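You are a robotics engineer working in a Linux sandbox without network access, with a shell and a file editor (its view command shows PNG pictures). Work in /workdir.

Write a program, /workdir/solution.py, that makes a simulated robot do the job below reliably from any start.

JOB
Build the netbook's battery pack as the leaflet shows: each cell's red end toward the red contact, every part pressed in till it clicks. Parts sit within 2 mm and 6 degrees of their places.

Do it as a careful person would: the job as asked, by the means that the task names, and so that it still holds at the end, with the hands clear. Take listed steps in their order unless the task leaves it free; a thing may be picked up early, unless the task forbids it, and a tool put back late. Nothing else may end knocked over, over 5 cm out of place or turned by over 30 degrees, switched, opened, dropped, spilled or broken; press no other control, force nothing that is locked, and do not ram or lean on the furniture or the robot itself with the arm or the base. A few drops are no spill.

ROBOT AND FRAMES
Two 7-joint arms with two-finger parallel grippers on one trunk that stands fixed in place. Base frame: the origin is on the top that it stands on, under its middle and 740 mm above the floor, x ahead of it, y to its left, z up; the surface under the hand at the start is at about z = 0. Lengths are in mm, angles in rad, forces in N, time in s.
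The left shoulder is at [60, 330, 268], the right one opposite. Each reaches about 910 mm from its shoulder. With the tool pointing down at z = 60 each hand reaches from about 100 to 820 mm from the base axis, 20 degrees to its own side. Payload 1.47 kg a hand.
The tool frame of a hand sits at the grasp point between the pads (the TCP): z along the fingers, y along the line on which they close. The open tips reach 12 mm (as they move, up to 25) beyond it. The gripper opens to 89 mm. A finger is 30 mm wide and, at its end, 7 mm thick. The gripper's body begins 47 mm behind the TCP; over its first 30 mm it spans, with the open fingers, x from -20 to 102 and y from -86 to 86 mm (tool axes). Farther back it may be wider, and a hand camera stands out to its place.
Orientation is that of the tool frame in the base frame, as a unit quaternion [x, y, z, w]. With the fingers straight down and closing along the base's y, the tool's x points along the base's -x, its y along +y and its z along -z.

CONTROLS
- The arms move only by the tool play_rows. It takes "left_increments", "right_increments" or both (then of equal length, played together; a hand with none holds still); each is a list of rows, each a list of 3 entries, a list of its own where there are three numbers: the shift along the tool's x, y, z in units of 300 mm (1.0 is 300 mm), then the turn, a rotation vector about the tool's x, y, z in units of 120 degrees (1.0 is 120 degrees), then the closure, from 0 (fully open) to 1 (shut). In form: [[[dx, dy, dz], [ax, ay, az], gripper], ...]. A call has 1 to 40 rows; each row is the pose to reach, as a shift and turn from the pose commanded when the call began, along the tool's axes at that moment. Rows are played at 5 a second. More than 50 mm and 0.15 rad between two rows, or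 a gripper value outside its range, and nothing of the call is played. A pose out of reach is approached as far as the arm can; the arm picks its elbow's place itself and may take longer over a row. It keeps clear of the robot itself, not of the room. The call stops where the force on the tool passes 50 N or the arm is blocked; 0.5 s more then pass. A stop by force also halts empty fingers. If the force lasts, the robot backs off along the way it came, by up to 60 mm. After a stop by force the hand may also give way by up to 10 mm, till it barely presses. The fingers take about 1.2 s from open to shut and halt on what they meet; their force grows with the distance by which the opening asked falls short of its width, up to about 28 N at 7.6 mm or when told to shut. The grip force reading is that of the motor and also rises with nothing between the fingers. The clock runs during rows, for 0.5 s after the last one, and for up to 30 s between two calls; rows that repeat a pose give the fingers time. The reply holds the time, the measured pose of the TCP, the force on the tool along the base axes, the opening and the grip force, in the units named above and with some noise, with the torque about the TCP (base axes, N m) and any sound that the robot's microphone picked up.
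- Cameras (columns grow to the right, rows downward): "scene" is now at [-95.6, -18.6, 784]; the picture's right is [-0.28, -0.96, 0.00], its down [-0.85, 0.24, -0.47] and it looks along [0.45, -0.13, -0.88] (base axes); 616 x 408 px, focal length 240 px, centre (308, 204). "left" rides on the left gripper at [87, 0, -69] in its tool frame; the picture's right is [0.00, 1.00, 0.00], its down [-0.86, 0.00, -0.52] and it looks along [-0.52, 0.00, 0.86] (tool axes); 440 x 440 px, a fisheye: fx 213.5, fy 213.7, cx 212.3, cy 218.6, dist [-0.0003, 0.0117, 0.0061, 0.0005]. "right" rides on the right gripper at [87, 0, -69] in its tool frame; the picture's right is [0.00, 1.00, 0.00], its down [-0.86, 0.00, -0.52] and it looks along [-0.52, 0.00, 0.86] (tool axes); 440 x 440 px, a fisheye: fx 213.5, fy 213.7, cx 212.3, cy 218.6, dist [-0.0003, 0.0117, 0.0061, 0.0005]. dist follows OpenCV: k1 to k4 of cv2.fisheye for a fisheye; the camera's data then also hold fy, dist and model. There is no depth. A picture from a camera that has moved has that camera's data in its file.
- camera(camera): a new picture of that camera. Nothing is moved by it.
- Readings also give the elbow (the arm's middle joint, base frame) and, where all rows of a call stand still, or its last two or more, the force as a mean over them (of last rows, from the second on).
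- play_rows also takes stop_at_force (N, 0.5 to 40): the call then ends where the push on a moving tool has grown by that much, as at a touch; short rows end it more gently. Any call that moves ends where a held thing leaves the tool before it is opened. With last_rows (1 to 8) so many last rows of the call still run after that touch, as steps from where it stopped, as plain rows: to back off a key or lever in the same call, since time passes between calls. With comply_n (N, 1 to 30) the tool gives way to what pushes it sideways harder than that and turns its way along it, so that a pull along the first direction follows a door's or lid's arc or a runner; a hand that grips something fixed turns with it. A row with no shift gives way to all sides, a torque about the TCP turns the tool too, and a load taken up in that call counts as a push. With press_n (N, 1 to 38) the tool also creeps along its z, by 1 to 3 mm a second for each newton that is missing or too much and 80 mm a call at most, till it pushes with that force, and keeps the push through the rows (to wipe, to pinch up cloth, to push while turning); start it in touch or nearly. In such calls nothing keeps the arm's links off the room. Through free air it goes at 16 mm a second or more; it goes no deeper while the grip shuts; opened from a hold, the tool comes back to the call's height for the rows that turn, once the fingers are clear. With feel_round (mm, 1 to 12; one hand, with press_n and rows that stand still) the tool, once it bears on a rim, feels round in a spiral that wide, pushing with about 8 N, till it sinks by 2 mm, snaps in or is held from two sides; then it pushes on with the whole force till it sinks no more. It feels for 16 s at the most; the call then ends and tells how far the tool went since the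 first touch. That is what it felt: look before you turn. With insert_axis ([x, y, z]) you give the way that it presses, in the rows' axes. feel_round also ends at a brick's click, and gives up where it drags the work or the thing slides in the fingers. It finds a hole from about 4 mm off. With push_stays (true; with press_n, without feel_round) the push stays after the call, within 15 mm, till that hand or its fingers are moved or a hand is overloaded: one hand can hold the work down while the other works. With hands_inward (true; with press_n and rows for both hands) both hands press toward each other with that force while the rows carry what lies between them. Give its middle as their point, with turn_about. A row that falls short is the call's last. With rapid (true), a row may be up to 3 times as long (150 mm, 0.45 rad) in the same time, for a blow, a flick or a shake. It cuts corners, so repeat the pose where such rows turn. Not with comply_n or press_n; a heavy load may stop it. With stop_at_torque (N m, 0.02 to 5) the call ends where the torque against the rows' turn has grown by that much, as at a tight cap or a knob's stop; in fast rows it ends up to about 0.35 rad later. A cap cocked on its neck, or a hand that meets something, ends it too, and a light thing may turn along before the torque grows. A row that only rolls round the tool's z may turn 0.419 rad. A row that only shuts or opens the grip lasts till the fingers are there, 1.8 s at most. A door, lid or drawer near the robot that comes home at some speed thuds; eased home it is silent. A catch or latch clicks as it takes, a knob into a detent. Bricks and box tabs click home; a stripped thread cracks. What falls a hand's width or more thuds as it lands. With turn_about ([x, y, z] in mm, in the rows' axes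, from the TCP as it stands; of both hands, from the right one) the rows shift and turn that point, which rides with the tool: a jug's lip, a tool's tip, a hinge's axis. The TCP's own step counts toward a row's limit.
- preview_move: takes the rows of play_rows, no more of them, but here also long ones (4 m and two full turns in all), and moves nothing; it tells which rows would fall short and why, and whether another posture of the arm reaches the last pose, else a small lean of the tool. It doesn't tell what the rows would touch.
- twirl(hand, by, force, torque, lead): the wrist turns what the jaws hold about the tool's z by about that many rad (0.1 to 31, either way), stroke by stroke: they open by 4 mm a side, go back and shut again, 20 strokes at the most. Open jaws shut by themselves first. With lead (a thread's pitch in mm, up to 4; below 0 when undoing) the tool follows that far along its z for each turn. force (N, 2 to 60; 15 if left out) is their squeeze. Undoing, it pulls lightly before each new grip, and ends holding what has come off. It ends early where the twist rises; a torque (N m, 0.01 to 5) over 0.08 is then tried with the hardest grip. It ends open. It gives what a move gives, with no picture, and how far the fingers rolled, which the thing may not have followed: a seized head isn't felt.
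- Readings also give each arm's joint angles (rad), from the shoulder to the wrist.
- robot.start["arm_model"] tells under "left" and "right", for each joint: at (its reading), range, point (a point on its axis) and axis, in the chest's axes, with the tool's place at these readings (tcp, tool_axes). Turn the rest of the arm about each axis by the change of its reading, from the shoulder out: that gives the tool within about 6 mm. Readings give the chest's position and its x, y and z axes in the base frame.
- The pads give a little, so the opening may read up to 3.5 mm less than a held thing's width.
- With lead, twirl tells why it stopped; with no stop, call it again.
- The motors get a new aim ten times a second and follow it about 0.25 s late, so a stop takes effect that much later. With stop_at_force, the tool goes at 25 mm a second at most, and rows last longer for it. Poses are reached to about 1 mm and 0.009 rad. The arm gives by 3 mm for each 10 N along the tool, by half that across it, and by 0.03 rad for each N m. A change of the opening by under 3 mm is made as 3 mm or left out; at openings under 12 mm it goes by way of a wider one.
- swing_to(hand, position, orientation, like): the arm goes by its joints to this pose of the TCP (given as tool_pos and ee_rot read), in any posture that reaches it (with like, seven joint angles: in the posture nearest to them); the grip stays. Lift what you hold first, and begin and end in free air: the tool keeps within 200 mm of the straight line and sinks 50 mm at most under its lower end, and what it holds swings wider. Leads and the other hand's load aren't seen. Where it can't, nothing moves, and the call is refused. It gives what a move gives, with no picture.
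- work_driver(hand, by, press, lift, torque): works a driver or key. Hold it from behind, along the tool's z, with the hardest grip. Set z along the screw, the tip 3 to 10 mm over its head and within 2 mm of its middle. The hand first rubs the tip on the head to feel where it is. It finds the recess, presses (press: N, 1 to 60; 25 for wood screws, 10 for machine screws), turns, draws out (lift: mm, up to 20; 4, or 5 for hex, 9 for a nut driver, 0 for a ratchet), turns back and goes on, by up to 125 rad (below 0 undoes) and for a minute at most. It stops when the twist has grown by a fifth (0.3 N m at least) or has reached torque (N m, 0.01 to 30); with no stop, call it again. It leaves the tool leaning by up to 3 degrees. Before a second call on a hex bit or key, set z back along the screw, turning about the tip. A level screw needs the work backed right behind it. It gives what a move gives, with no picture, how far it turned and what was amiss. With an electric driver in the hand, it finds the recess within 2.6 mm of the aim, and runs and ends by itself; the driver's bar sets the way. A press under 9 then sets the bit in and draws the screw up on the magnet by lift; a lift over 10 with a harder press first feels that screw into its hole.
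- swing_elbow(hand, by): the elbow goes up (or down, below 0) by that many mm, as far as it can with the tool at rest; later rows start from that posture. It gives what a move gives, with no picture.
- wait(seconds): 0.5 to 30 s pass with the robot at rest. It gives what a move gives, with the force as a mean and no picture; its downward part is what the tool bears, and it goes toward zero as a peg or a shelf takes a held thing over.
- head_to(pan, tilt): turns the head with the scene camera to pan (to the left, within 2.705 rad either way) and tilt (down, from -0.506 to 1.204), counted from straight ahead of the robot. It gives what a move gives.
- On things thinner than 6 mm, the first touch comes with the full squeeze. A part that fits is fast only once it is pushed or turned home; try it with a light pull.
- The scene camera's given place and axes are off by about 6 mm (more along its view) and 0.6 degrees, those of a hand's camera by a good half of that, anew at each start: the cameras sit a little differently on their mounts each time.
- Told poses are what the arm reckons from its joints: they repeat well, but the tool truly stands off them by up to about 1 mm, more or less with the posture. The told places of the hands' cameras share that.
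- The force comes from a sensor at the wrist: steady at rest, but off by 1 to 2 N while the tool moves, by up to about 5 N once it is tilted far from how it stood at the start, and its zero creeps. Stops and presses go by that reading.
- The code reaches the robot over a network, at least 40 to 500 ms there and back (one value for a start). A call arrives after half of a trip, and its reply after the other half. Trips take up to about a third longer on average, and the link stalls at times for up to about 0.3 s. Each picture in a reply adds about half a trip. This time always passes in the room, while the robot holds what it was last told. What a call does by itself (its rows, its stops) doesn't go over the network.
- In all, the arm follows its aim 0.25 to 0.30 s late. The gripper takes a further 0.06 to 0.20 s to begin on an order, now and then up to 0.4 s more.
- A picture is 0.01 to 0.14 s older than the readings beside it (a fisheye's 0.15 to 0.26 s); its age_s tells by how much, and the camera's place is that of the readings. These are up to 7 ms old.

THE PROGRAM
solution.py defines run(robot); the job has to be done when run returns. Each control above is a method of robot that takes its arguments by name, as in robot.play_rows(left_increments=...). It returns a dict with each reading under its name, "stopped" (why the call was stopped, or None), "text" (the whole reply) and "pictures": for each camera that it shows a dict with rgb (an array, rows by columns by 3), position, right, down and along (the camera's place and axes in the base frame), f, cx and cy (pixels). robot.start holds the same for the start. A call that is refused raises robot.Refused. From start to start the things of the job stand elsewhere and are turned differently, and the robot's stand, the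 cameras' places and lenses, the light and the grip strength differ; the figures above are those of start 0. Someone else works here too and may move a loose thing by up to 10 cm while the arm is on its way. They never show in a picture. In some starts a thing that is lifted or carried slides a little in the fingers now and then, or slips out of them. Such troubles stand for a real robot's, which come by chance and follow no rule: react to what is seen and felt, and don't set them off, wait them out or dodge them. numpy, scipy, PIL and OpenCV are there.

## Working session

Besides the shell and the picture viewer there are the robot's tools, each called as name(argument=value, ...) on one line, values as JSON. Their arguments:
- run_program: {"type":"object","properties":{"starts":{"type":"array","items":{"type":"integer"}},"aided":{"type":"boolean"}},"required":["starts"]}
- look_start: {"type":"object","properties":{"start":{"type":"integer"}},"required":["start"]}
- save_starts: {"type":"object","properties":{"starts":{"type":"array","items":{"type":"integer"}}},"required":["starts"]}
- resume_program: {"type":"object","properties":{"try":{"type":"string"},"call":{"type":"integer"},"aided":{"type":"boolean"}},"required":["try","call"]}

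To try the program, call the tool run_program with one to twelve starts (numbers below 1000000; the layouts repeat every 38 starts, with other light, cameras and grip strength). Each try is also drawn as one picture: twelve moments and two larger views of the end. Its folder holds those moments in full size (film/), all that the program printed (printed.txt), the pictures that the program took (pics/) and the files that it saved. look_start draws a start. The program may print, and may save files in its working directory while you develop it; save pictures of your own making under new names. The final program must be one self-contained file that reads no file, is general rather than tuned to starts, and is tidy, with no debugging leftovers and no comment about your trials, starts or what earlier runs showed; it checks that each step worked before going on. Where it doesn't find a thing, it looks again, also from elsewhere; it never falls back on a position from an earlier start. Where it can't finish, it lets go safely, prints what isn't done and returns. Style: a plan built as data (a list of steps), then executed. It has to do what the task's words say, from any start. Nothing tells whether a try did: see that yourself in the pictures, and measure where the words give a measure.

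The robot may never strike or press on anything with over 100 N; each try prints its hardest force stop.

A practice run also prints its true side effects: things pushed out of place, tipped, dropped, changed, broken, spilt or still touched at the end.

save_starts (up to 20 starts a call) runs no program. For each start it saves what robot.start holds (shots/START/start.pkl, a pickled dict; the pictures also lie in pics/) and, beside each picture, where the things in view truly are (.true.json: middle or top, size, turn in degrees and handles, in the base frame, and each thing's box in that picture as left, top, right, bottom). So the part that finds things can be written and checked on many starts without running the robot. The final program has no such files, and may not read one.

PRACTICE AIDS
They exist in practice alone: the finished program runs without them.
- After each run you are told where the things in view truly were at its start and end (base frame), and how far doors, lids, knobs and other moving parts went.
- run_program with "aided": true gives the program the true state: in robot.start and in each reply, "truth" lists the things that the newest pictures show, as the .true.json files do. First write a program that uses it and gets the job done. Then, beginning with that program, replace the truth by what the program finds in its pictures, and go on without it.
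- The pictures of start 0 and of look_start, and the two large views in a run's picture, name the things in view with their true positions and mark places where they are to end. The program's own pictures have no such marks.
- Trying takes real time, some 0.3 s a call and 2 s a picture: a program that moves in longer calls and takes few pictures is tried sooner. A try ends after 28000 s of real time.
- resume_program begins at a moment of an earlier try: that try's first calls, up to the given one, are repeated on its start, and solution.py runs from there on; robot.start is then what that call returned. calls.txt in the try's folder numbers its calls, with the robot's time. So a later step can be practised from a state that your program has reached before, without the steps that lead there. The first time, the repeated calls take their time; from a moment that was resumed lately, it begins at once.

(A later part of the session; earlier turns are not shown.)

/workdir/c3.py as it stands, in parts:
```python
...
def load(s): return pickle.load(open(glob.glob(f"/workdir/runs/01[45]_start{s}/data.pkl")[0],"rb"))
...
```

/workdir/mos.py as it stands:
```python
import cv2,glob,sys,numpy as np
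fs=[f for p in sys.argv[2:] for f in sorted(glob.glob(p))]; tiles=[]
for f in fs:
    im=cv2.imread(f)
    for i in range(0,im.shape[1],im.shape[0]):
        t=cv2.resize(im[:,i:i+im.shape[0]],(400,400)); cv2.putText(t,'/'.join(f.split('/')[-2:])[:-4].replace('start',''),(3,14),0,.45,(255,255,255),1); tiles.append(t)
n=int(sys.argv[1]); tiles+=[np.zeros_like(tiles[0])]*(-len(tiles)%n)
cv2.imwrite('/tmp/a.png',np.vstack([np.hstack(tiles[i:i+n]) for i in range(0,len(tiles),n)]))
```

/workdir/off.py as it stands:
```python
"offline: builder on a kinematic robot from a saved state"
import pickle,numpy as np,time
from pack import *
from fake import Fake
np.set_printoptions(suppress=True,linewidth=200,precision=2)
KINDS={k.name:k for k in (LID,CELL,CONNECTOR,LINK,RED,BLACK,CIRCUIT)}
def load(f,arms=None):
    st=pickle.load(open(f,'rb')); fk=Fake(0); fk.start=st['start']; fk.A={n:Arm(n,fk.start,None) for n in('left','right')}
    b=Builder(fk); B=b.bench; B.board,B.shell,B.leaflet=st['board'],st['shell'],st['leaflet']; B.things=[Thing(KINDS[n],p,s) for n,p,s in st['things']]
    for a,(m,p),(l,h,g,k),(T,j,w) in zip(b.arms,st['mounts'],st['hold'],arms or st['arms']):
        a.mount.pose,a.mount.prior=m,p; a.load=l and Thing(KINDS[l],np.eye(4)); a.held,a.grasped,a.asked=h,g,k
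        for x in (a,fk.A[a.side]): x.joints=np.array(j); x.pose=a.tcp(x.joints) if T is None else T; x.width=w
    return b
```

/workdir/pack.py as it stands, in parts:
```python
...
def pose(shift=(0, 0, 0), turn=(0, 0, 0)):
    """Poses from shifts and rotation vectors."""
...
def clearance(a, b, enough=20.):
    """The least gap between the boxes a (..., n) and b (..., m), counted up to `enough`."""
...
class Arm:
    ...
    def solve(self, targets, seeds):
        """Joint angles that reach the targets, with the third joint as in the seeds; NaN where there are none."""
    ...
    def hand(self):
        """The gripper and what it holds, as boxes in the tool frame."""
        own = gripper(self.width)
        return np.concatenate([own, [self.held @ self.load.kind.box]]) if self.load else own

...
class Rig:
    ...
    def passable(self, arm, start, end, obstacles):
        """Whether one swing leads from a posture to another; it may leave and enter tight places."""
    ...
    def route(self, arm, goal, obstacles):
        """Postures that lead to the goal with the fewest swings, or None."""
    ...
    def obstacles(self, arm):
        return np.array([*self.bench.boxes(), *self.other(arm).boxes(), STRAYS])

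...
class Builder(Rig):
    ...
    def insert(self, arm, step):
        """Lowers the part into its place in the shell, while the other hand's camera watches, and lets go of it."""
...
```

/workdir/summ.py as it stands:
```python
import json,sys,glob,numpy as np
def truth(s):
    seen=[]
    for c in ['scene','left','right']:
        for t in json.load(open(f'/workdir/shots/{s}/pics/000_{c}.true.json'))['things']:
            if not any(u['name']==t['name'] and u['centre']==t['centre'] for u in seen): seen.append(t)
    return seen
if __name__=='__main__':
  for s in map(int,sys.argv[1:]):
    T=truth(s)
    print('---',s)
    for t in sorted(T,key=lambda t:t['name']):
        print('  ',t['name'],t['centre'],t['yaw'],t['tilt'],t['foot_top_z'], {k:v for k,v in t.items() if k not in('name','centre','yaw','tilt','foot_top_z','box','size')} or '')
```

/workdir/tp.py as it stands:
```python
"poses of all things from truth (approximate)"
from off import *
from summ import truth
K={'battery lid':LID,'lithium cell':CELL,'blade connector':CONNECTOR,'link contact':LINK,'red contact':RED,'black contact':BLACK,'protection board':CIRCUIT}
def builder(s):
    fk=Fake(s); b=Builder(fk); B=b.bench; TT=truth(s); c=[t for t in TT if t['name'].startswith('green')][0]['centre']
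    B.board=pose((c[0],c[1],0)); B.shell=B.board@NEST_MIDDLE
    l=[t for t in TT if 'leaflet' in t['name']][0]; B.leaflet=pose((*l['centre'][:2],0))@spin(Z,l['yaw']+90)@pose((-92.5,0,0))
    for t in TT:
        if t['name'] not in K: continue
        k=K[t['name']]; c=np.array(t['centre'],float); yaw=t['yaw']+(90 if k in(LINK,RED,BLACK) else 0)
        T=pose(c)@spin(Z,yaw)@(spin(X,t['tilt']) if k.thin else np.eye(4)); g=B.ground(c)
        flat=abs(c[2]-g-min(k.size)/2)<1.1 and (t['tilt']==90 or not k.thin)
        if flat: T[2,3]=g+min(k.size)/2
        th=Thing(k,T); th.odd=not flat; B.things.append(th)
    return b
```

```bash
cd /workdir; cat > /tmp/ref.py <<'E'
import re,glob
tot=0;ref=0
for f in sorted(glob.glob('/workdir/runs/02[36]_*/log.txt')):
    last={}; side=None
    for l in open(f):
        m=re.search(r'swing ([lr]) (\[.*?\]) q(\[.*?\]) dq([\d.]+)',l)
        if m:
            q=eval(m[3]); 
            if float(m[4])>0.3: print(f[14:-8],'DQ',l.strip()[:120],last.get(m[1]))
            last[m[1]]=q; side=m[1]; tot+=1
        m=re.search(r'REFUSED swing_to (.*?); nothing moved (\[.*?\]) (\[.*?\])',l)
        if m:
            q=eval(m[3]); ref+=1
            if q[5]>0.3 and all(v[5]>0.3 for v in last.values()): print(f[14:-8],l.strip()[:12],m[1][:30],m[2],q,last)
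print(tot,ref)
E
python /tmp/ref.py | cut -c1-250 | tail -50; cat o2.py; cat fake.py; python - <<'E'
import pickle,numpy as np
s=pickle.load(open('/workdir/shots/0/start.pkl','rb')); print(np.round(s['arm_model']['left']['range'],2).tolist()); print(np.round(s['arm_model']['left']['point']).tolist(),s['arm_model']['left']['at'])
E
```

```text
023_start2 DQ #123 223s    swing r [339.0, -240.0, 103.0] q[0.0, 0.2, 0.0, 2.3, 0.4, 1.4, 0.3] dq0.52 w0.0 stopped (right hand): the h [1.0, -0.3, 0.0, 2.6, 0.0, 0.9, 0.1]
023_start2 DQ #369 623s    swing r [335.0, -9.0, 151.0] q[0.9, -0.1, 0.0, 2.3, -0.0, 0.9, -2.3] dq0.41 w0.0 stopped (right hand): the  [-0.0, 0.2, 0.0, 2.2, 0.3, 1.5, -1.2]
023_start3 DQ #721 1203s    swing r [242.0, -44.0, 93.0] q[1.2, -0.0, 0.0, 2.5, -0.5, 1.0, 1.6] dq0.38 w0.0 [0.7, -0.0, 0.0, 2.4, -0.0, 0.7, 0.7]
023_start4 DQ #56 112s    swing l [395.0, 323.0, 79.0] q[0.0, 0.0, 0.0, 2.5, -0.0, 0.9, -0.1] dq0.31 w28.9 [0.8, -0.2, 0.0, 2.7, -0.4, 1.1, 2.1]
023_start4 #77 139s REF it found no way there [307.6, -19.0, 149.2] [0.9, -0.13, 0.0, 2.43, 0.0, 0.84, 2.47] {'r': [0.8, 0.2, 0.0, 2.2, 1.5, 0.6, -0.7], 'l': [-0.0, -0.6, 0.0, 2.0, 0.0, 1.8, -0.0]}
023_start40 DQ #722 1033s    swing r [445.0, -366.0, 74.0] q[-0.1, 0.0, 0.0, 2.5, -0.0, 0.6, -1.7] dq0.35 w0.0 [0.7, -0.0, 0.0, 2.6, -0.1, 0.7, -0.8]
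023_start40 DQ #739 1059s    swing r [326.0, 24.0, 144.0] q[1.6, 0.0, -0.7, 2.3, 0.0, 0.8, 2.5] dq0.34 w18.0 [0.1, 0.0, 0.0, 2.4, -0.1, 0.9, -1.8]
026_start106 DQ #253 412s    swing l [313.0, -225.0, 91.0] q[1.2, 0.5, 0.0, 2.0, -1.5, 0.5, -1.1] dq0.78 w7.6 stopped (left hand): the h [0.0, -0.4, 0.0, 2.9, 0.0, 0.6, 0.2]
026_start111 DQ #265 525s    swing l [537.0, 151.0, 659.0] q[0.5, -0.4, -0.1, 1.8, -0.5, 0.6, 1.8] dq0.70 w11.6 stopped (left hand): the [-0.3, -0.1, 0.0, 2.6, 0.6, 0.8, 1.5]
026_start111 DQ #486 963s    swing r [422.0, -35.0, 584.0] q[1.0, -0.6, -0.0, 2.3, 1.4, -0.2, -0.5] dq0.62 w18.2 [1.0, -0.7, -0.1, 2.1, 2.8, -1.2, -0.5]
026_start111 DQ #492 984s    swing r [197.0, 1.0, 803.0] q[1.4, -0.8, -0.0, 2.0, 1.1, 0.0, -0.9] dq1.02 w18.2 [1.6, -0.8, -0.0, 1.4, 2.2, -0.8, -1.7]
026_start111 DQ #583 1177s    swing r [-68.0, -90.0, 502.0] q[2.3, -1.2, 0.0, 2.4, -0.4, 1.2, -2.2] dq2.54 w0.0 [1.3, -0.7, 0.0, 2.2, -0.1, 2.1, -1.3]
026_start78 DQ #430 739s    swing r [275.0, 83.0, 691.0] q[0.8, -0.5, 0.0, 2.0, -1.4, -0.3, -0.9] dq1.25 w18.0 [0.7, -0.5, 0.0, 1.6, -2.9, -1.5, -1.0]
026_start78 DQ #431 742s    swing r [352.0, 88.0, 689.0] q[1.0, -0.5, -0.0, 1.9, -1.3, 0.2, -0.2] dq1.32 w18.0 [0.8, -0.5, 0.0, 2.0, -1.4, -0.3, -0.9]
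026_start78 DQ #435 754s    swing r [290.0, 36.0, 682.0] q[1.0, -0.7, -0.0, 2.2, -1.1, 0.1, -0.3] dq1.18 w18.0 [0.9, -1.1, -0.1, 2.1, -2.7, -0.5, 0.3]
026_start78 DQ #436 756s    swing r [323.0, 18.0, 738.0] q[0.5, -0.7, 0.2, 2.1, -0.9, -0.0, 0.2] dq1.28 w18.0 [1.0, -0.7, -0.0, 2.2, -1.1, 0.1, -0.3]
026_start78 DQ #437 757s    swing r [338.0, -9.0, 771.0] q[0.4, -0.7, 0.2, 2.0, -0.9, 0.0, 0.5] dq1.35 w18.0 [0.5, -0.7, 0.2, 2.1, -0.9, -0.0, 0.2]
026_start78 DQ #438 759s    swing r [344.0, -35.0, 800.0] q[0.3, -0.7, 0.2, 2.0, -0.9, 0.0, 0.7] dq1.35 w18.0 [0.4, -0.7, 0.2, 2.0, -0.9, 0.0, 0.5]
026_start80 #82 148s REF it found no way there [307.3, -19.6, 147.5] [0.9, -0.13, 0.0, 2.44, -0.01, 0.83, 2.47] {'r': [0.8, 0.3, 0.0, 2.2, 1.4, 0.6, -0.7], 'l': [-0.0, -0.6, 0.0, 2.0, -0.0, 1.8, -0.0]}
026_start80 DQ #555 899s    swing r [387.0, -553.0, 629.0] q[-0.0, -1.0, -0.4, 2.4, 1.6, 0.2, 1.8] dq3.13 w28.2 [-0.7, -0.3, 0.0, 2.9, 0.4, 1.0, 2.1]
026_start83 DQ #90 217s    swing r [231.0, 205.0, 190.0] q[0.8, 0.8, 0.0, 2.1, -1.1, -1.4, -0.2] dq1.52 w0.0 stopped (right hand): the  [0.9, -0.1, 0.0, 2.4, 0.0, 0.8, -0.7]
026_start83 DQ #165 416s    swing l [548.0, 63.0, 730.0] q[0.7, -0.3, -0.2, 1.7, 1.6, 0.3, -1.2] dq1.65 w18.8 [1.9, -0.6, -0.4, 1.6, 2.1, -1.2, -0.7]
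026_start83 DQ #170 435s    swing l [479.0, 340.0, 899.0] q[0.3, -0.5, -0.2, 1.5, 1.6, 0.2, -1.2] dq1.35 w18.8 [1.4, -0.3, -0.4, 1.0, 2.8, -1.2, -1.2]
026_start83 DQ #175 454s    swing l [454.0, 345.0, 908.0] q[0.4, -0.5, -0.2, 1.5, 1.6, 0.1, -1.2] dq1.16 w18.8 [0.7, -0.3, -0.4, 1.0, 2.7, -1.2, -1.2]
026_start83 DQ #177 462s    swing l [551.0, 295.0, 822.0] q[0.5, -0.4, -0.2, 1.6, 1.6, 0.1, -1.2] dq1.05 w18.8 [0.8, -0.3, -0.4, 1.1, 2.7, -1.2, -1.2]
026_start83 #201 513s RE it found no way there [307.5, -19.0, 147.8] [0.9, -0.13, 0.0, 2.43, -0.0, 0.84, 2.47] {'r': [0.8, 0.3, 0.0, 2.2, 1.4, 0.6, -0.8], 'l': [-0.0, -0.6, 0.0, 2.0, -0.0, 1.8, 1.6]}
026_start83 DQ #321 736s    swing r [336.0, 63.0, 80.0] q[1.0, 0.3, 0.0, 2.2, 0.0, 0.7, 1.0] dq0.98 w0.0 stopped (right hand): the held [0.8, 0.2, 0.1, 2.2, 1.3, 0.5, -0.3]
026_start83 DQ #363 818s    swing r [336.0, 62.0, 81.0] q[1.0, 0.2, 0.0, 2.2, 0.0, 0.7, 1.0] dq1.08 w0.0 stopped (right hand): the held [0.8, -0.1, 0.1, 2.3, 1.1, 0.5, 0.0]
026_start83 DQ #409 915s    swing l [531.0, 387.0, 583.0] q[-0.0, -0.6, 0.0, 2.2, -1.2, 0.5, 1.2] dq0.81 w28.7 [-0.0, -0.6, 0.0, 2.0, -0.0, 1.8, -0.0]
026_start83 DQ #688 1505s    swing r [407.0, -29.0, 719.0] q[0.9, -0.6, -0.0, 2.0, 1.3, 0.1, -2.0] dq1.24 w18.2 [0.7, -0.3, -0.0, 1.4, 2.8, -0.4, -1.9]
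026_start83 DQ #700 1552s    swing r [249.0, -881.0, 735.0] q[1.1, -1.3, -0.5, 1.3, 1.6, -0.6, -2.8] dq0.95 w18.2 [1.1, -1.0, -0.5, 1.7, 1.6, -0.6, -2.8]
026_start83 DQ #732 1637s    swing l [346.0, -160.0, 683.0] q[1.0, -0.3, 0.0, 1.8, -0.7, 0.2, -0.5] dq2.01 w18.2 [1.1, -0.1, 0.1, 1.1, -2.8, -0.5, 0.9]
026_start83 DQ #734 1646s    swing l [213.0, -175.0, 787.0] q[1.0, -0.3, 0.1, 1.6, -1.3, 0.1, 0.2] dq1.42 w18.2 [1.0, -0.1, 0.1, 1.1, -2.7, -0.5, 0.8]
026_start83 DQ #736 1652s    swing l [243.0, -119.0, 833.0] q[0.4, -0.5, 0.5, 1.6, -1.1, 0.1, 0.6] dq1.48 w18.2 [0.9, -0.1, 0.2, 1.2, -2.6, -0.5, 0.8]
026_start83 DQ #836 1862s    swing r [326.0, -45.0, 73.0] q[0.8, 0.0, 0.0, 2.5, 0.0, 0.6, -0.8] dq0.34 w18.2 [0.2, -0.1, 0.0, 2.6, 0.0, 0.6, -1.3]
026_start86 DQ #89 181s    swing l [480.0, 110.0, 728.0] q[0.3, -0.5, 0.1, 2.0, -0.9, 0.2, 1.5] dq1.53 w18.9 [0.4, -0.5, 0.1, 1.5, -2.3, -1.1, 1.5]
026_start86 DQ #97 209s    swing l [374.0, 47.0, 847.0] q[0.0, -0.6, 0.3, 1.8, -0.9, -0.1, 1.4] dq1.24 w18.9 [0.4, -0.5, 0.1, 1.5, -2.3, -1.1, 1.5]
026_start86 DQ #99 215s    swing l [223.0, -88.0, 823.0] q[0.8, -0.5, 0.1, 1.8, -1.2, -0.2, 0.6] dq0.75 w18.9 [0.4, -0.5, 0.1, 1.5, -2.3, -1.1, 1.5]
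026_start86 DQ #101 219s    swing l [275.0, -125.0, 751.0] q[1.0, -0.4, 0.1, 1.8, -0.9, 0.2, 0.5] dq1.74 w18.9 [0.4, -0.5, 0.1, 1.5, -2.3, -1.1, 1.5]
026_start88 DQ #135 251s    swing r [211.0, -69.0, 92.0] q[1.2, 0.0, 0.0, 2.4, -0.2, 1.2, -1.8] dq0.39 w18.0 [0.7, -0.0, 0.0, 2.5, 0.4, 1.1, -1.1]
026_start88 DQ #373 656s    swing l [463.0, 324.0, 889.0] q[0.1, -0.5, 0.1, 1.6, 1.7, 0.0, -0.7] dq0.96 w40.5 [0.1, -0.5, 0.1, 1.0, 2.4, -1.5, -2.0]
026_start88 DQ #806 1417s    swing l [180.0, -9.0, 86.0] q[1.5, -0.0, -0.7, 2.8, -1.6, -0.4, 0.9] dq0.36 w18.0 [1.0, -0.0, -0.7, 2.8, -1.6, -0.4, 0.9]
026_start89 DQ #620 1190s    swing r [159.0, -194.0, 879.0] q[0.3, -1.2, 0.0, 2.0, -1.4, -0.1, -1.7] dq1.07 w18.0 [0.3, -0.8, 0.0, 2.2, -2.8, -0.7, -2.3]
026_start94 #78 150s REF it found no way there [307.4, -13.9, 148.3] [0.91, -0.12, 0.0, 2.41, -0.0, 0.84, 2.48] {'r': [0.8, 0.2, 0.0, 2.2, 1.5, 0.6, -0.7], 'l': [-0.0, -0.6, 0.0, 2.0, 0.0, 1.8, 0.8]}
026_start94 DQ #80 156s    swing r [307.0, -14.0, 78.0] q[0.9, 0.0, 0.0, 2.5, -0.0, 0.6, 2.5] dq0.34 w6.7 [0.8, -0.1, 0.1, 2.3, 1.1, 0.6, -0.2]
026_start97 DQ #659 1098s    swing r [325.0, -38.0, 74.0] q[0.8, 0.0, 0.0, 2.5, -0.0, 0.6, -0.7] dq0.39 w18.2 [0.2, -0.1, 0.1, 2.3, -0.0, 1.2, -1.6]
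3152 424
from tp import *
import sys
for s in map(int,sys.argv[1:]):
    b=builder(s); line=''
    for a in b.arms[::-1]: b.park(a)
    home=[(a.pose,a.joints) for a in b.arms]
    for t in list(b.bench.things):
        tag=f" {t.kind.name[:4]}{place(t.pose)[:2].round().astype(int).tolist()}{'*' if t.odd else ''}"
        W=ways_to_pick(t,b.bench)
        if not W: line+=tag+':NOWAY'; continue
        res=[]
        for a in b.handier(t):
            for x,(p,j) in zip(b.arms,home):
                for y in (x,b.robot.A[x.side]): y.pose,y.joints=p,j
            try:
                st='look'; b.look(a,corners(t.box),lambda way:12*abs(way[:,2]-.87),b.bench.boxes([t]),(135,160,200))
                a.grip(W[0].width+10)
                st='appr'; i=b.approach(a,t.pose@[w.tool for w in W],2*np.array([w.cost for w in W]),40); j=a.joints
                st='park'; b.park(a); res.append(f'{a.side[0]}ok'+('FAR' if a.sign*t.pose[1,3]<-60 else '')+(f'c{W[i].cost:.0f}' if W[i].cost>6 else '')+(f'{j[2:6].round(1)}' if j[5]<0 else '')); break
            except Setback as e: res.append(a.side[0]+'-'+st)
        if len(res)>1 or len(res[0])>3: line+=tag+':'+','.join(res)
    if line: print(s,line,flush=True)
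"kinematic stand-in for the robot"
import pickle,numpy as np
from pack import *
CAMERA = frame(Y, (-0.52, 0, 0.86), (87, 0, -69))
class Fake:
    class Refused(Exception): pass
    def __init__(s,k):
        s.start=pickle.load(open(f'/workdir/shots/{k}/start.pkl','rb')); s.A={n:Arm(n,s.start,None) for n in('left','right')}; s.t=0
    def rep(s,**k):
        r=dict(stopped=None,text='',time_s=s.t,pictures={},**k)
        for n,a in s.A.items():
            r[n+'_tool_pos']=place(a.pose); r[n+'_ee_rot']=Rotation.from_matrix(a.pose[:3,:3]).as_quat(); r[n+'_joint angles']=a.joints
            r[n+'_ft_force']=r[n+'_wrist_torque']=np.zeros(3); r[n+'_width']=a.width
        return r
    def swing_to(s,hand,position,orientation,like):
        a=s.A[hand]; s.t+=1+2*abs(a.joints-like).max(); a.joints=np.array(like); a.pose=pose(position,Rotation.from_quat(orientation).as_rotvec()); return s.rep()
    def wait(s,seconds): s.t+=seconds; return s.rep()
    def play_rows(s,**k):
        for n,a in s.A.items():
            rows=k.get(n+'_increments')
            if rows:
                a.pose=a.pose@pose(np.array(rows[-1][0])*300,np.array(rows[-1][1])*radians(120)); a.width=89*(1-rows[-1][2]); j=a.solve(a.pose,a.joints)
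                if np.isnan(j).any(): print('FAKE: rows out of reach')
                else: a.joints=j
                s.t+=.5+.2*len(rows)
        return s.rep()
    def camera(s,camera):
        C=s.A[camera].pose@CAMERA; p=dict(s.start['pictures'][camera]); p.update(position=place(C),right=C[:3,0],down=C[:3,1],along=C[:3,2])
        return dict(stopped=None,text='',pictures={camera:p})
[[-3.05, 3.05], [-2.02, 2.06], [-3.05, 3.05], [-0.05, 3.16], [-3.05, 3.05], [-1.66, 3.11], [-3.05, 3.05]]
[[60.0, 330.0, 0.0], [60.0, 330.0, 0.0], [104.0, 297.0, 288.0], [143.0, 263.0, 278.0], [405.0, 35.0, 328.0], [405.0, 35.0, 328.0], [463.0, -15.0, 231.0]] [0.64734, 0.18954, 0.07016, 1.46032, -0.01292, 1.49295, -2.42461]
```

```bash
cd /workdir; export OMP_NUM_THREADS=1 OPENBLAS_NUM_THREADS=1; cat tp.py; cat > /tmp/t.py <<'E'
import sys; sys.path.insert(0,'/workdir')
from off import *
b=load('runs/026_start111/state595.pkl'); a=b.arms[1]; O=b.obstacles(a)
print(a.joints)
def rep(j):
    body=a.body(j,a.hand()); 
    g=np.array([[clearance(x[None],o[None],60) for o in O] for x in body[1:]]); i,k=np.unravel_index(g.argmin(),g.shape)
    s=np.array([[clearance(x[None],o[None],60) for o in body[:2]] for x in body[5:]]); i2,k2=np.unravel_index(s.argmin(),s.shape)
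    print(np.round(j,2),'obst',i+1,k,len(O),g.min().round(1),'self',i2+5,k2,s.min().round(1))
rep(a.joints)
for lift in ((0,0,70),(-40,0,150),(0,0,280),(60,0,0),(100,0,50)):
    j=a.solve(pose(lift)@a.pose,a.joints)
    if np.isnan(j).any(): print(lift,'nan'); continue
    rep(j); print(b.passable(a,a.joints,j,O))
for d in (-.3,-.6,-1,-1.5):
    j=a.joints+d*np.eye(7)[0]; rep(j); print(b.passable(a,a.joints,j,O))
print(b.route(a,np.array([0,-.6,0,2,0,1.8,0]),O))
E
python /tmp/t.py
```

```text
"poses of all things from truth (approximate)"
from off import *
from summ import truth
K={'battery lid':LID,'lithium cell':CELL,'blade connector':CONNECTOR,'link contact':LINK,'red contact':RED,'black contact':BLACK,'protection board':CIRCUIT}
def builder(s):
    fk=Fake(s); b=Builder(fk); B=b.bench; TT=truth(s); c=[t for t in TT if t['name'].startswith('green')][0]['centre']
    B.board=pose((c[0],c[1],0)); B.shell=B.board@NEST_MIDDLE
    l=[t for t in TT if 'leaflet' in t['name']][0]; B.leaflet=pose((*l['centre'][:2],0))@spin(Z,l['yaw']+90)@pose((-92.5,0,0))
    for t in TT:
        if t['name'] not in K: continue
        k=K[t['name']]; c=np.array(t['centre'],float); yaw=t['yaw']+(90 if k in(LINK,RED,BLACK) else 0)
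        T=pose(c)@spin(Z,yaw)@(spin(X,t['tilt']) if k.thin else np.eye(4)); g=B.ground(c)
        flat=abs(c[2]-g-min(k.size)/2)<1.1 and (t['tilt']==90 or not k.thin)
        if flat: T[2,3]=g+min(k.size)/2
        th=Thing(k,T); th.odd=not flat; B.things.append(th)
    return b
[ 2.11 -0.36  0.07  2.89 -0.29  1.13  0.12]
[ 2.11 -0.36  0.08  2.89 -0.3   1.13  0.12] obst 5 8 61 11.9 self 17 0 40.1
[ 2.13 -0.57  0.08  2.8  -0.25  1.42  0.03] obst 5 8 61 12.3 self 17 0 38.3
False
[ 2.25 -0.57  0.08  2.56 -0.19  1.68  0.07] obst 16 8 61 21.7 self 17 0 55.7
False
[ 2.14 -0.67  0.08  2.26 -0.27  2.04 -0.13] obst 5 8 61 14.4 self 17 0 37.7
False
[ 1.89 -0.5   0.08  3.   -0.4   1.1  -0.04] obst 17 60 61 12.3 self 5 1 18.6
False
[ 1.75 -0.75  0.08  2.99 -0.42  1.29 -0.27] obst 5 8 61 17.3 self 5 0 13.3
False
[ 1.81 -0.36  0.08  2.89 -0.3   1.13  0.12] obst 5 8 61 -28.3 self 17 0 40.1
True
[ 1.51 -0.36  0.08  2.89 -0.3   1.13  0.12] obst 5 8 61 -19.0 self 17 0 40.1
False
[ 1.11 -0.36  0.08  2.89 -0.3   1.13  0.12] obst 17 60 61 12.3 self 17 0 40.1
False
[ 0.61 -0.36  0.08  2.89 -0.3   1.13  0.12] obst 17 60 61 12.3 self 17 0 40.1
False
None
```

View /workdir/runs/026_start111/film.png

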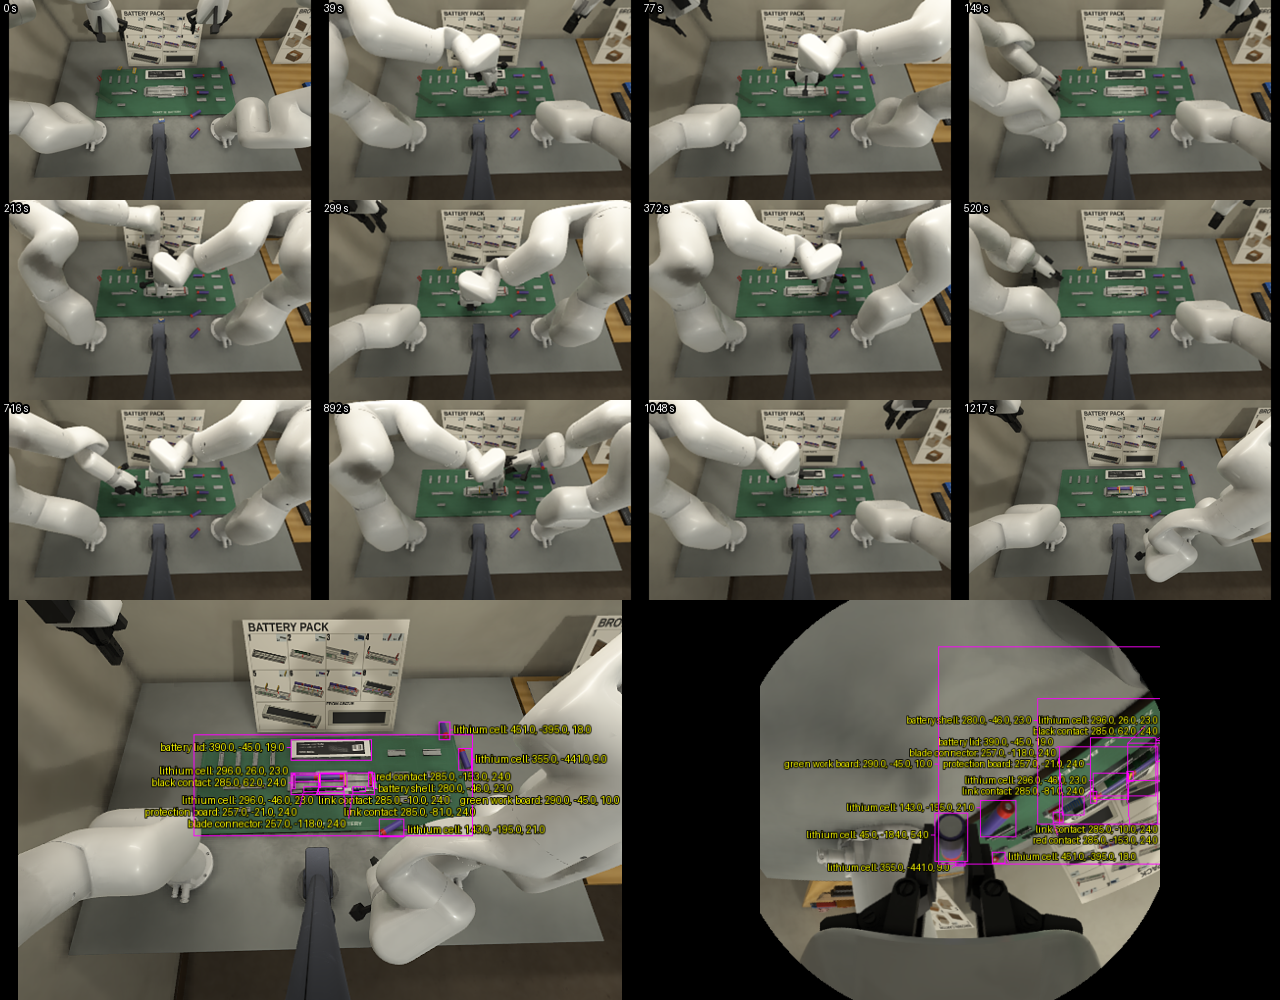

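```bash
cd /workdir/runs; awk '/locate left/{f=1} f' 026_start94/log.txt | grep -v "rows\|swing" | head -32 | cut -c1-200; echo; grep -h "orient" 026_start*/log.txt | head -0; for s in 77 78 80 83 88 89 97 106 111; do echo $s $(awk '/===== blade/{exit} /orient|find protection/{print ($3=="orient")?$4":"$5:"|"}' 026_start$s/log.txt); done
```

```text
#48 76s locate left 
#54 112s   find protection board 0.65 [299.9, 224.9, 15.2] x[-0.22, -0.98, 0.01] z[-0.98, 0.22, -0.02] err[-0.1, -0.1, 0.2] true yaw78.0 tilt90 2s
#54 112s pick left 
#58 119s   pick sup [0.76, 0.79, 0.78] moved [0.2, -0.2, 0.2, 0.6, 0.2, 0.0] err[-0.3, -0.3, 0.1] true yaw78.0 tilt90 lens[-0.0, -0.1, 0.0, 0.0, -0.0, 0.0] lens[-0.3, 0.2, 0.0, -0.0, -0.0, -0.0]
#58 119s close_on left w19.0 gap5 cost3.5 tool [39.6, 25.2, 0.0] x[-0.97, 0.26, 0.0] z[-0.26, -0.97, 0.0]
#62 126s ===== protection board cpu 92
#62 126s hand_over left 
#62 126s present left 
#71 138s   gauge sup [0.73, 0.09] moved [-0.2, 0.2, -0.1, -0.0, 0.4, 0.3] err[-0.3, 0.4, 0.1] true yaw-170.0 tilt136 lens[-0.1, -0.0, 0.0, 0.0, -0.0, 0.0] lens[-0.3, -0.1, -0.0, 0.0, 0.0, -0.0]
#71 138s   gauge sup [0.73, 0.09] moved [-0.1, 0.1, -0.1, -0.0, 0.4, 0.3] err[-0.2, 0.4, 0.1] true yaw-170.0 tilt136 lens[-0.1, 0.0, 0.1, 0.0, -0.0, 0.0] lens[-0.3, -0.1, -0.0, 0.0, 0.0, -0.0]
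#71 138s   orient FLIPPED 0.09
#72 140s close_on right w7.0 gap5.0 cost0.5 tool [-6.0, 0.0, 26.6] x[1.0, 0.0, 0.0] z[0.0, 0.0, -1.0]
#77 147s ===== protection board cpu 94
#77 147s insert right 
#85 162s   gauge sup [0.17, 0.3] moved [-0.5, -0.9, -1.9, -0.2, 1.3, 0.4] err[-0.7, 0.1, 0.5] true yaw90.0 tilt179 body[0.1, -0.0, 0.0, 0.0, 0.0, -0.1] lens[-0.3, -0.2, 0.2, 0.1, -0.0, -0.0] lens[-0.1
#85 162s   gauge sup [0.17, 0.29] moved [-0.3, -0.8, -1.2, -0.3, 1.4, 0.2] err[-0.6, -0.1, 1.3] true yaw90.0 tilt179 body[0.1, -0.1, 0.0, 0.0, 0.0, -0.1] lens[-0.3, -0.3, 0.2, 0.1, 0.0, -0.0] lens[-0.
#85 162s   orient kept 0.01
#91 169s press right 
#93 172s push right 
#111 189s SETBACK press the protection board did not click
#111 189s back_off 
#111 189s ===== protection board cpu 96
#111 189s locate right 
#119 201s   find protection board 0.32 [305.3, -19.9, 15.9] x[-0.0, 1.0, -0.0] z[0.85, 0.0, 0.52] err[-1.7, 1.1, -8.1] true yaw90.0 tilt180 2s
#119 201s pick right 
#119 201s SETBACK pick there is no room for the fingers at the protection board
#119 201s back_off 
#119 201s ===== protection board cpu 100
#119 201s take_stock 
#166 276s   find lid 0.83 [439.9, -45.1, 19.6] x[-0.0, -1.0, 0.0] z[-0.0, 0.0, 1.0] err[-0.1, -0.1, 0.6] true yaw-90.0 tilt0 5s
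#166 276s   find cell 0.85 [239.4, 58.8, 21.4] x[0.66, -0.75, -0.0] z[0.0, -0.0, 1.0] err[0.4, -0.2, 0.4] true yaw-49.0 tilt11 10s
#166 276s   find cell 0.81 [200.5, -204.9, 20.8] x[0.99, -0.14, 0.0] z[-0.0, 0.0, 1.0] err[-0.5, -0.9, -0.2] true yaw-8.0 tilt11 10s

77 | | kept:0.69
78 | | | kept:0.33 kept:0.71
80 | | kept:0.1 kept:0.68
83 | | kept:0.47 FLIPPED:0.27 | | FLIPPED:0.4 kept:0.08 kept:0.59
88 | | kept:0.3 FLIPPED:0.25 kept:0.39 kept:0.17
89 | | kept:0.23
97 | | kept:0.17 kept:0.57 kept:0.64
106 | | kept:0.34
111 | | kept:0.43 kept:0.71
```

```bash
cd /workdir; ls runs/026_start94/ov00[5-9]*; python mos.py 4 'runs/026_start94/ov0071_gauge.jpg' 'runs/026_start94/ov0085_gauge.jpg' $(ls runs/026_start88/ov*gauge.jpg | head -4)
```

```text
runs/026_start94/ov0054_find.jpg
runs/026_start94/ov0058_pick.jpg
runs/026_start94/ov0071_gauge.jpg
runs/026_start94/ov0085_gauge.jpg
```

View /tmp/a.png

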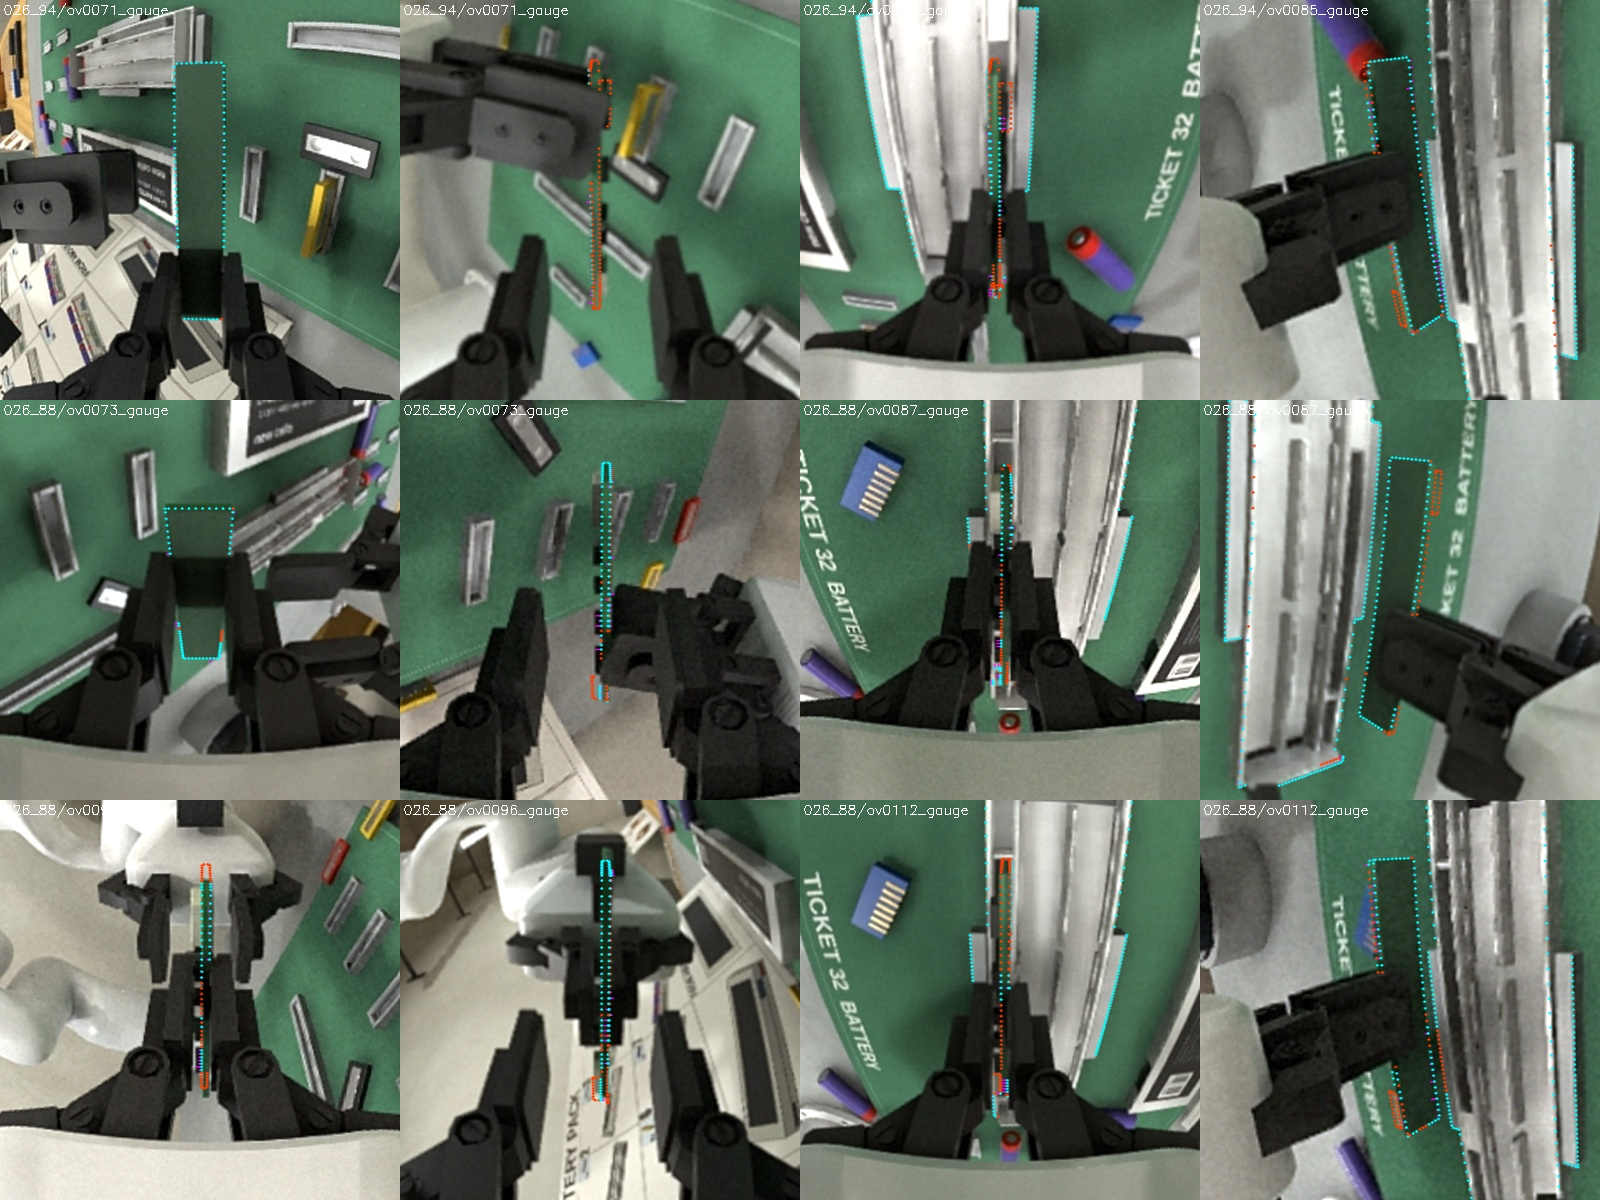

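```bash
cd /workdir; python mos.py 4 $(ls runs/026_start77/ov*.jpg | head -2) $(ls runs/026_start89/ov*find.jpg | head -1) $(ls runs/026_start94/ov*find.jpg | head -3 | tail -2)
```

```text
(no output)
```

View /tmp/a.png

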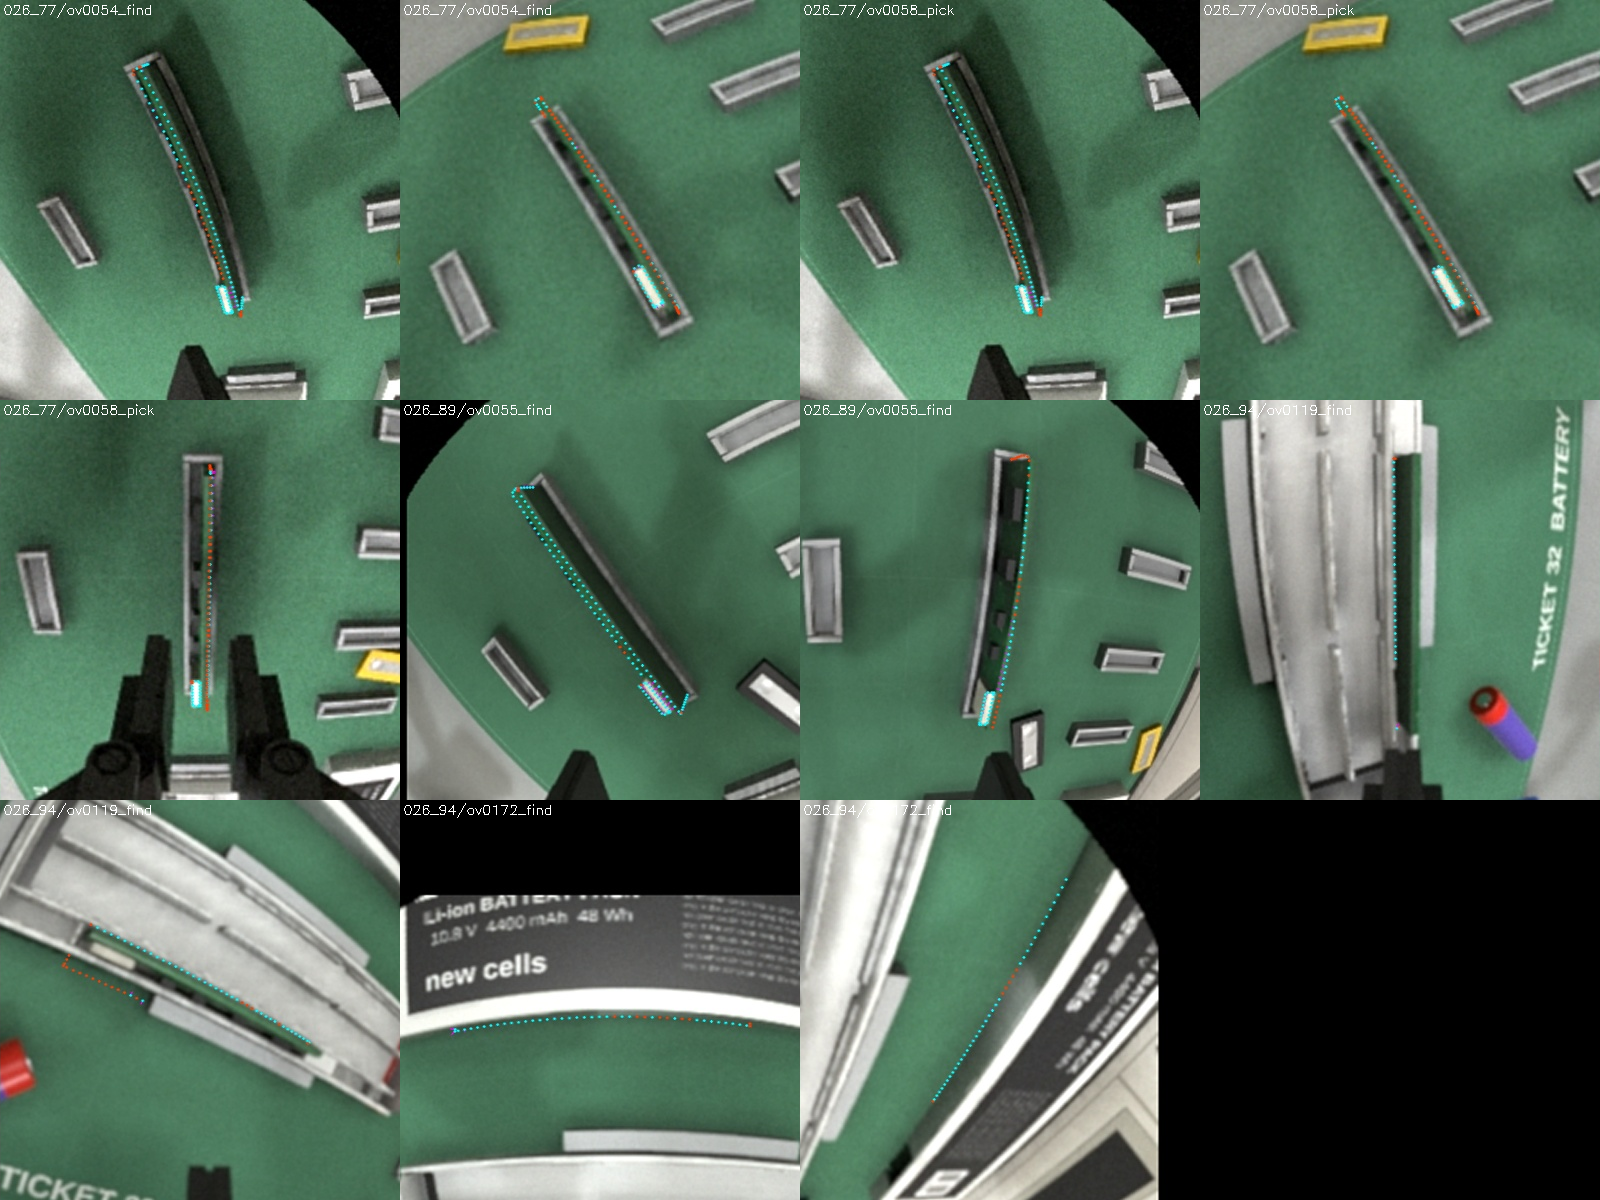

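```bash
cd /workdir/runs; for s in 78 83 88 89 94 106 111; do echo == $s; grep -B2 -A14 "SETBACK.*slipped" 026_start$s/log.txt | grep "held\|stopped\| find \|(.* hand" | grep -v "force on" | cut -c1-175 | head -8; done
```

```text
== 78
#64 136s    rows l n6 d[0.0, -0.3, -45.0] a[-0.0, -0.0, 0.0] feel None -> [491.1, 206.7, 81.5] F[0.1, -0.2, 0.0] w0.0 stopped in row 6 (left hand): the held thing left the too
#71 146s   find protection board 0.61 [441.4, 204.9, 15.8] x[1.0, 0.09, -0.0] z[0.09, -1.0, -0.0] err[0.4, -0.1, 0.8] true yaw6.0 tilt90 2s
== 83
#90 217s    swing r [231.0, 205.0, 190.0] q[0.8, 0.8, 0.0, 2.1, -1.1, -1.4, -0.2] dq1.52 w0.0 stopped (right hand): the held thing left the tool; the commanded pose is now the
#321 736s    swing r [336.0, 63.0, 80.0] q[1.0, 0.3, 0.0, 2.2, 0.0, 0.7, 1.0] dq0.98 w0.0 stopped (right hand): the held thing left the tool; the commanded pose is now the mea
#328 751s   find black contact 0.64 [386.2, 150.8, 15.0] x[1.0, 0.0, 0.0] z[0.0, -1.0, -0.0] err[0.2, 0.8, 0.0] true yaw-27.0 tilt90 2s
#334 763s   find black contact 0.63 [386.2, 151.1, 15.1] x[1.0, 0.01, 0.0] z[0.01, -1.0, 0.0] err[0.2, 1.1, 0.1] true yaw-27.0 tilt90 2s
#363 818s    swing r [336.0, 62.0, 81.0] q[1.0, 0.2, 0.0, 2.2, 0.0, 0.7, 1.0] dq1.08 w0.0 stopped (right hand): the held thing left the tool; the commanded pose is now the mea
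#370 832s   find black contact 0.62 [353.6, 189.8, 14.7] x[0.76, 0.65, -0.0] z[0.65, -0.76, 0.0] err[-0.4, 0.8, -0.3] true yaw-41.0 tilt90 2s
#376 844s   find black contact 0.69 [353.9, 189.8, 15.2] x[0.76, 0.65, -0.01] z[0.65, -0.76, 0.0] err[-0.1, 0.8, 0.2] true yaw-41.0 tilt90 3s
== 88
#723 1255s    rows r n5 d[-0.0, -0.1, 14.3] a[-0.0, -0.0, 0.2] feel 7 -> [275.9, -80.6, 63.3] F[0.0, 0.0, -0.9] w0.0 stopped in row 4 (right hand): the held thing left the too
#732 1274s   find cell 0.32 [275.4, -92.8, 29.1] x[-0.0, -1.0, -0.02] z[-0.0, -0.02, 1.0] err[0.4, 3.2, 6.1] true yaw-90.0 tilt34 1s
== 89
#485 924s    rows r n6 d[-0.0, -0.4, -45.0] a[-0.0, 0.0, -0.0] feel None -> [479.8, -384.8, 76.1] F[-0.2, 0.1, -0.1] w0.0 stopped in row 5 (right hand): the held thing left th
#492 942s   find cell 0.69 [478.3, -388.5, 21.5] x[0.98, -0.19, 0.0] z[-0.0, -0.0, 1.0] err[-0.7, 0.5, 0.5] true yaw-11.0 tilt34 1s
== 94
#791 1626s    rows r n6 d[1.1, 9.0, -44.1] a[0.0, 0.0, 0.0] feel None -> [301.5, 3.9, 94.0] F[-1.0, -1.1, 0.1] w0.0 stopped in row 6 (right hand): the held thing left the tool
#798 1636s   find protection board 0.32 [417.6, -56.4, 6.1] x[-0.01, 1.0, 0.01] z[0.92, 0.01, -0.4] err[110.6, -35.4, -17.9] true yaw90.0 tilt180 3s
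#804 1646s   find protection board 0.27 [307.5, -22.3, 19.4] x[0.0, -1.0, 0.04] z[-0.48, 0.04, 0.88] err[0.5, -1.3, -4.6] true yaw90.0 tilt180 2s
#810 1655s   find protection board none
== 106
#253 412s    swing l [313.0, -225.0, 91.0] q[1.2, 0.5, 0.0, 2.0, -1.5, 0.5, -1.1] dq0.78 w7.6 stopped (left hand): the held thing left the tool; the commanded pose is now the 
#261 425s   find red contact none
== 111
#265 525s    swing l [537.0, 151.0, 659.0] q[0.5, -0.4, -0.1, 1.8, -0.5, 0.6, 1.8] dq0.70 w11.6 stopped (left hand): the held thing left the tool; the commanded pose is now th
#271 534s   find red contact 0.81 [419.7, 368.4, 2.6] x[-0.51, 0.86, -0.01] z[0.86, 0.51, -0.0] err[-0.3, 0.4, -0.4] true yaw-156.0 tilt90 2s
#278 547s   find red contact 0.66 [420.0, 368.5, 3.4] x[-0.51, 0.86, 0.0] z[0.86, 0.51, 0.0] err[0.0, 0.5, 0.4] true yaw-156.0 tilt90 2s
```

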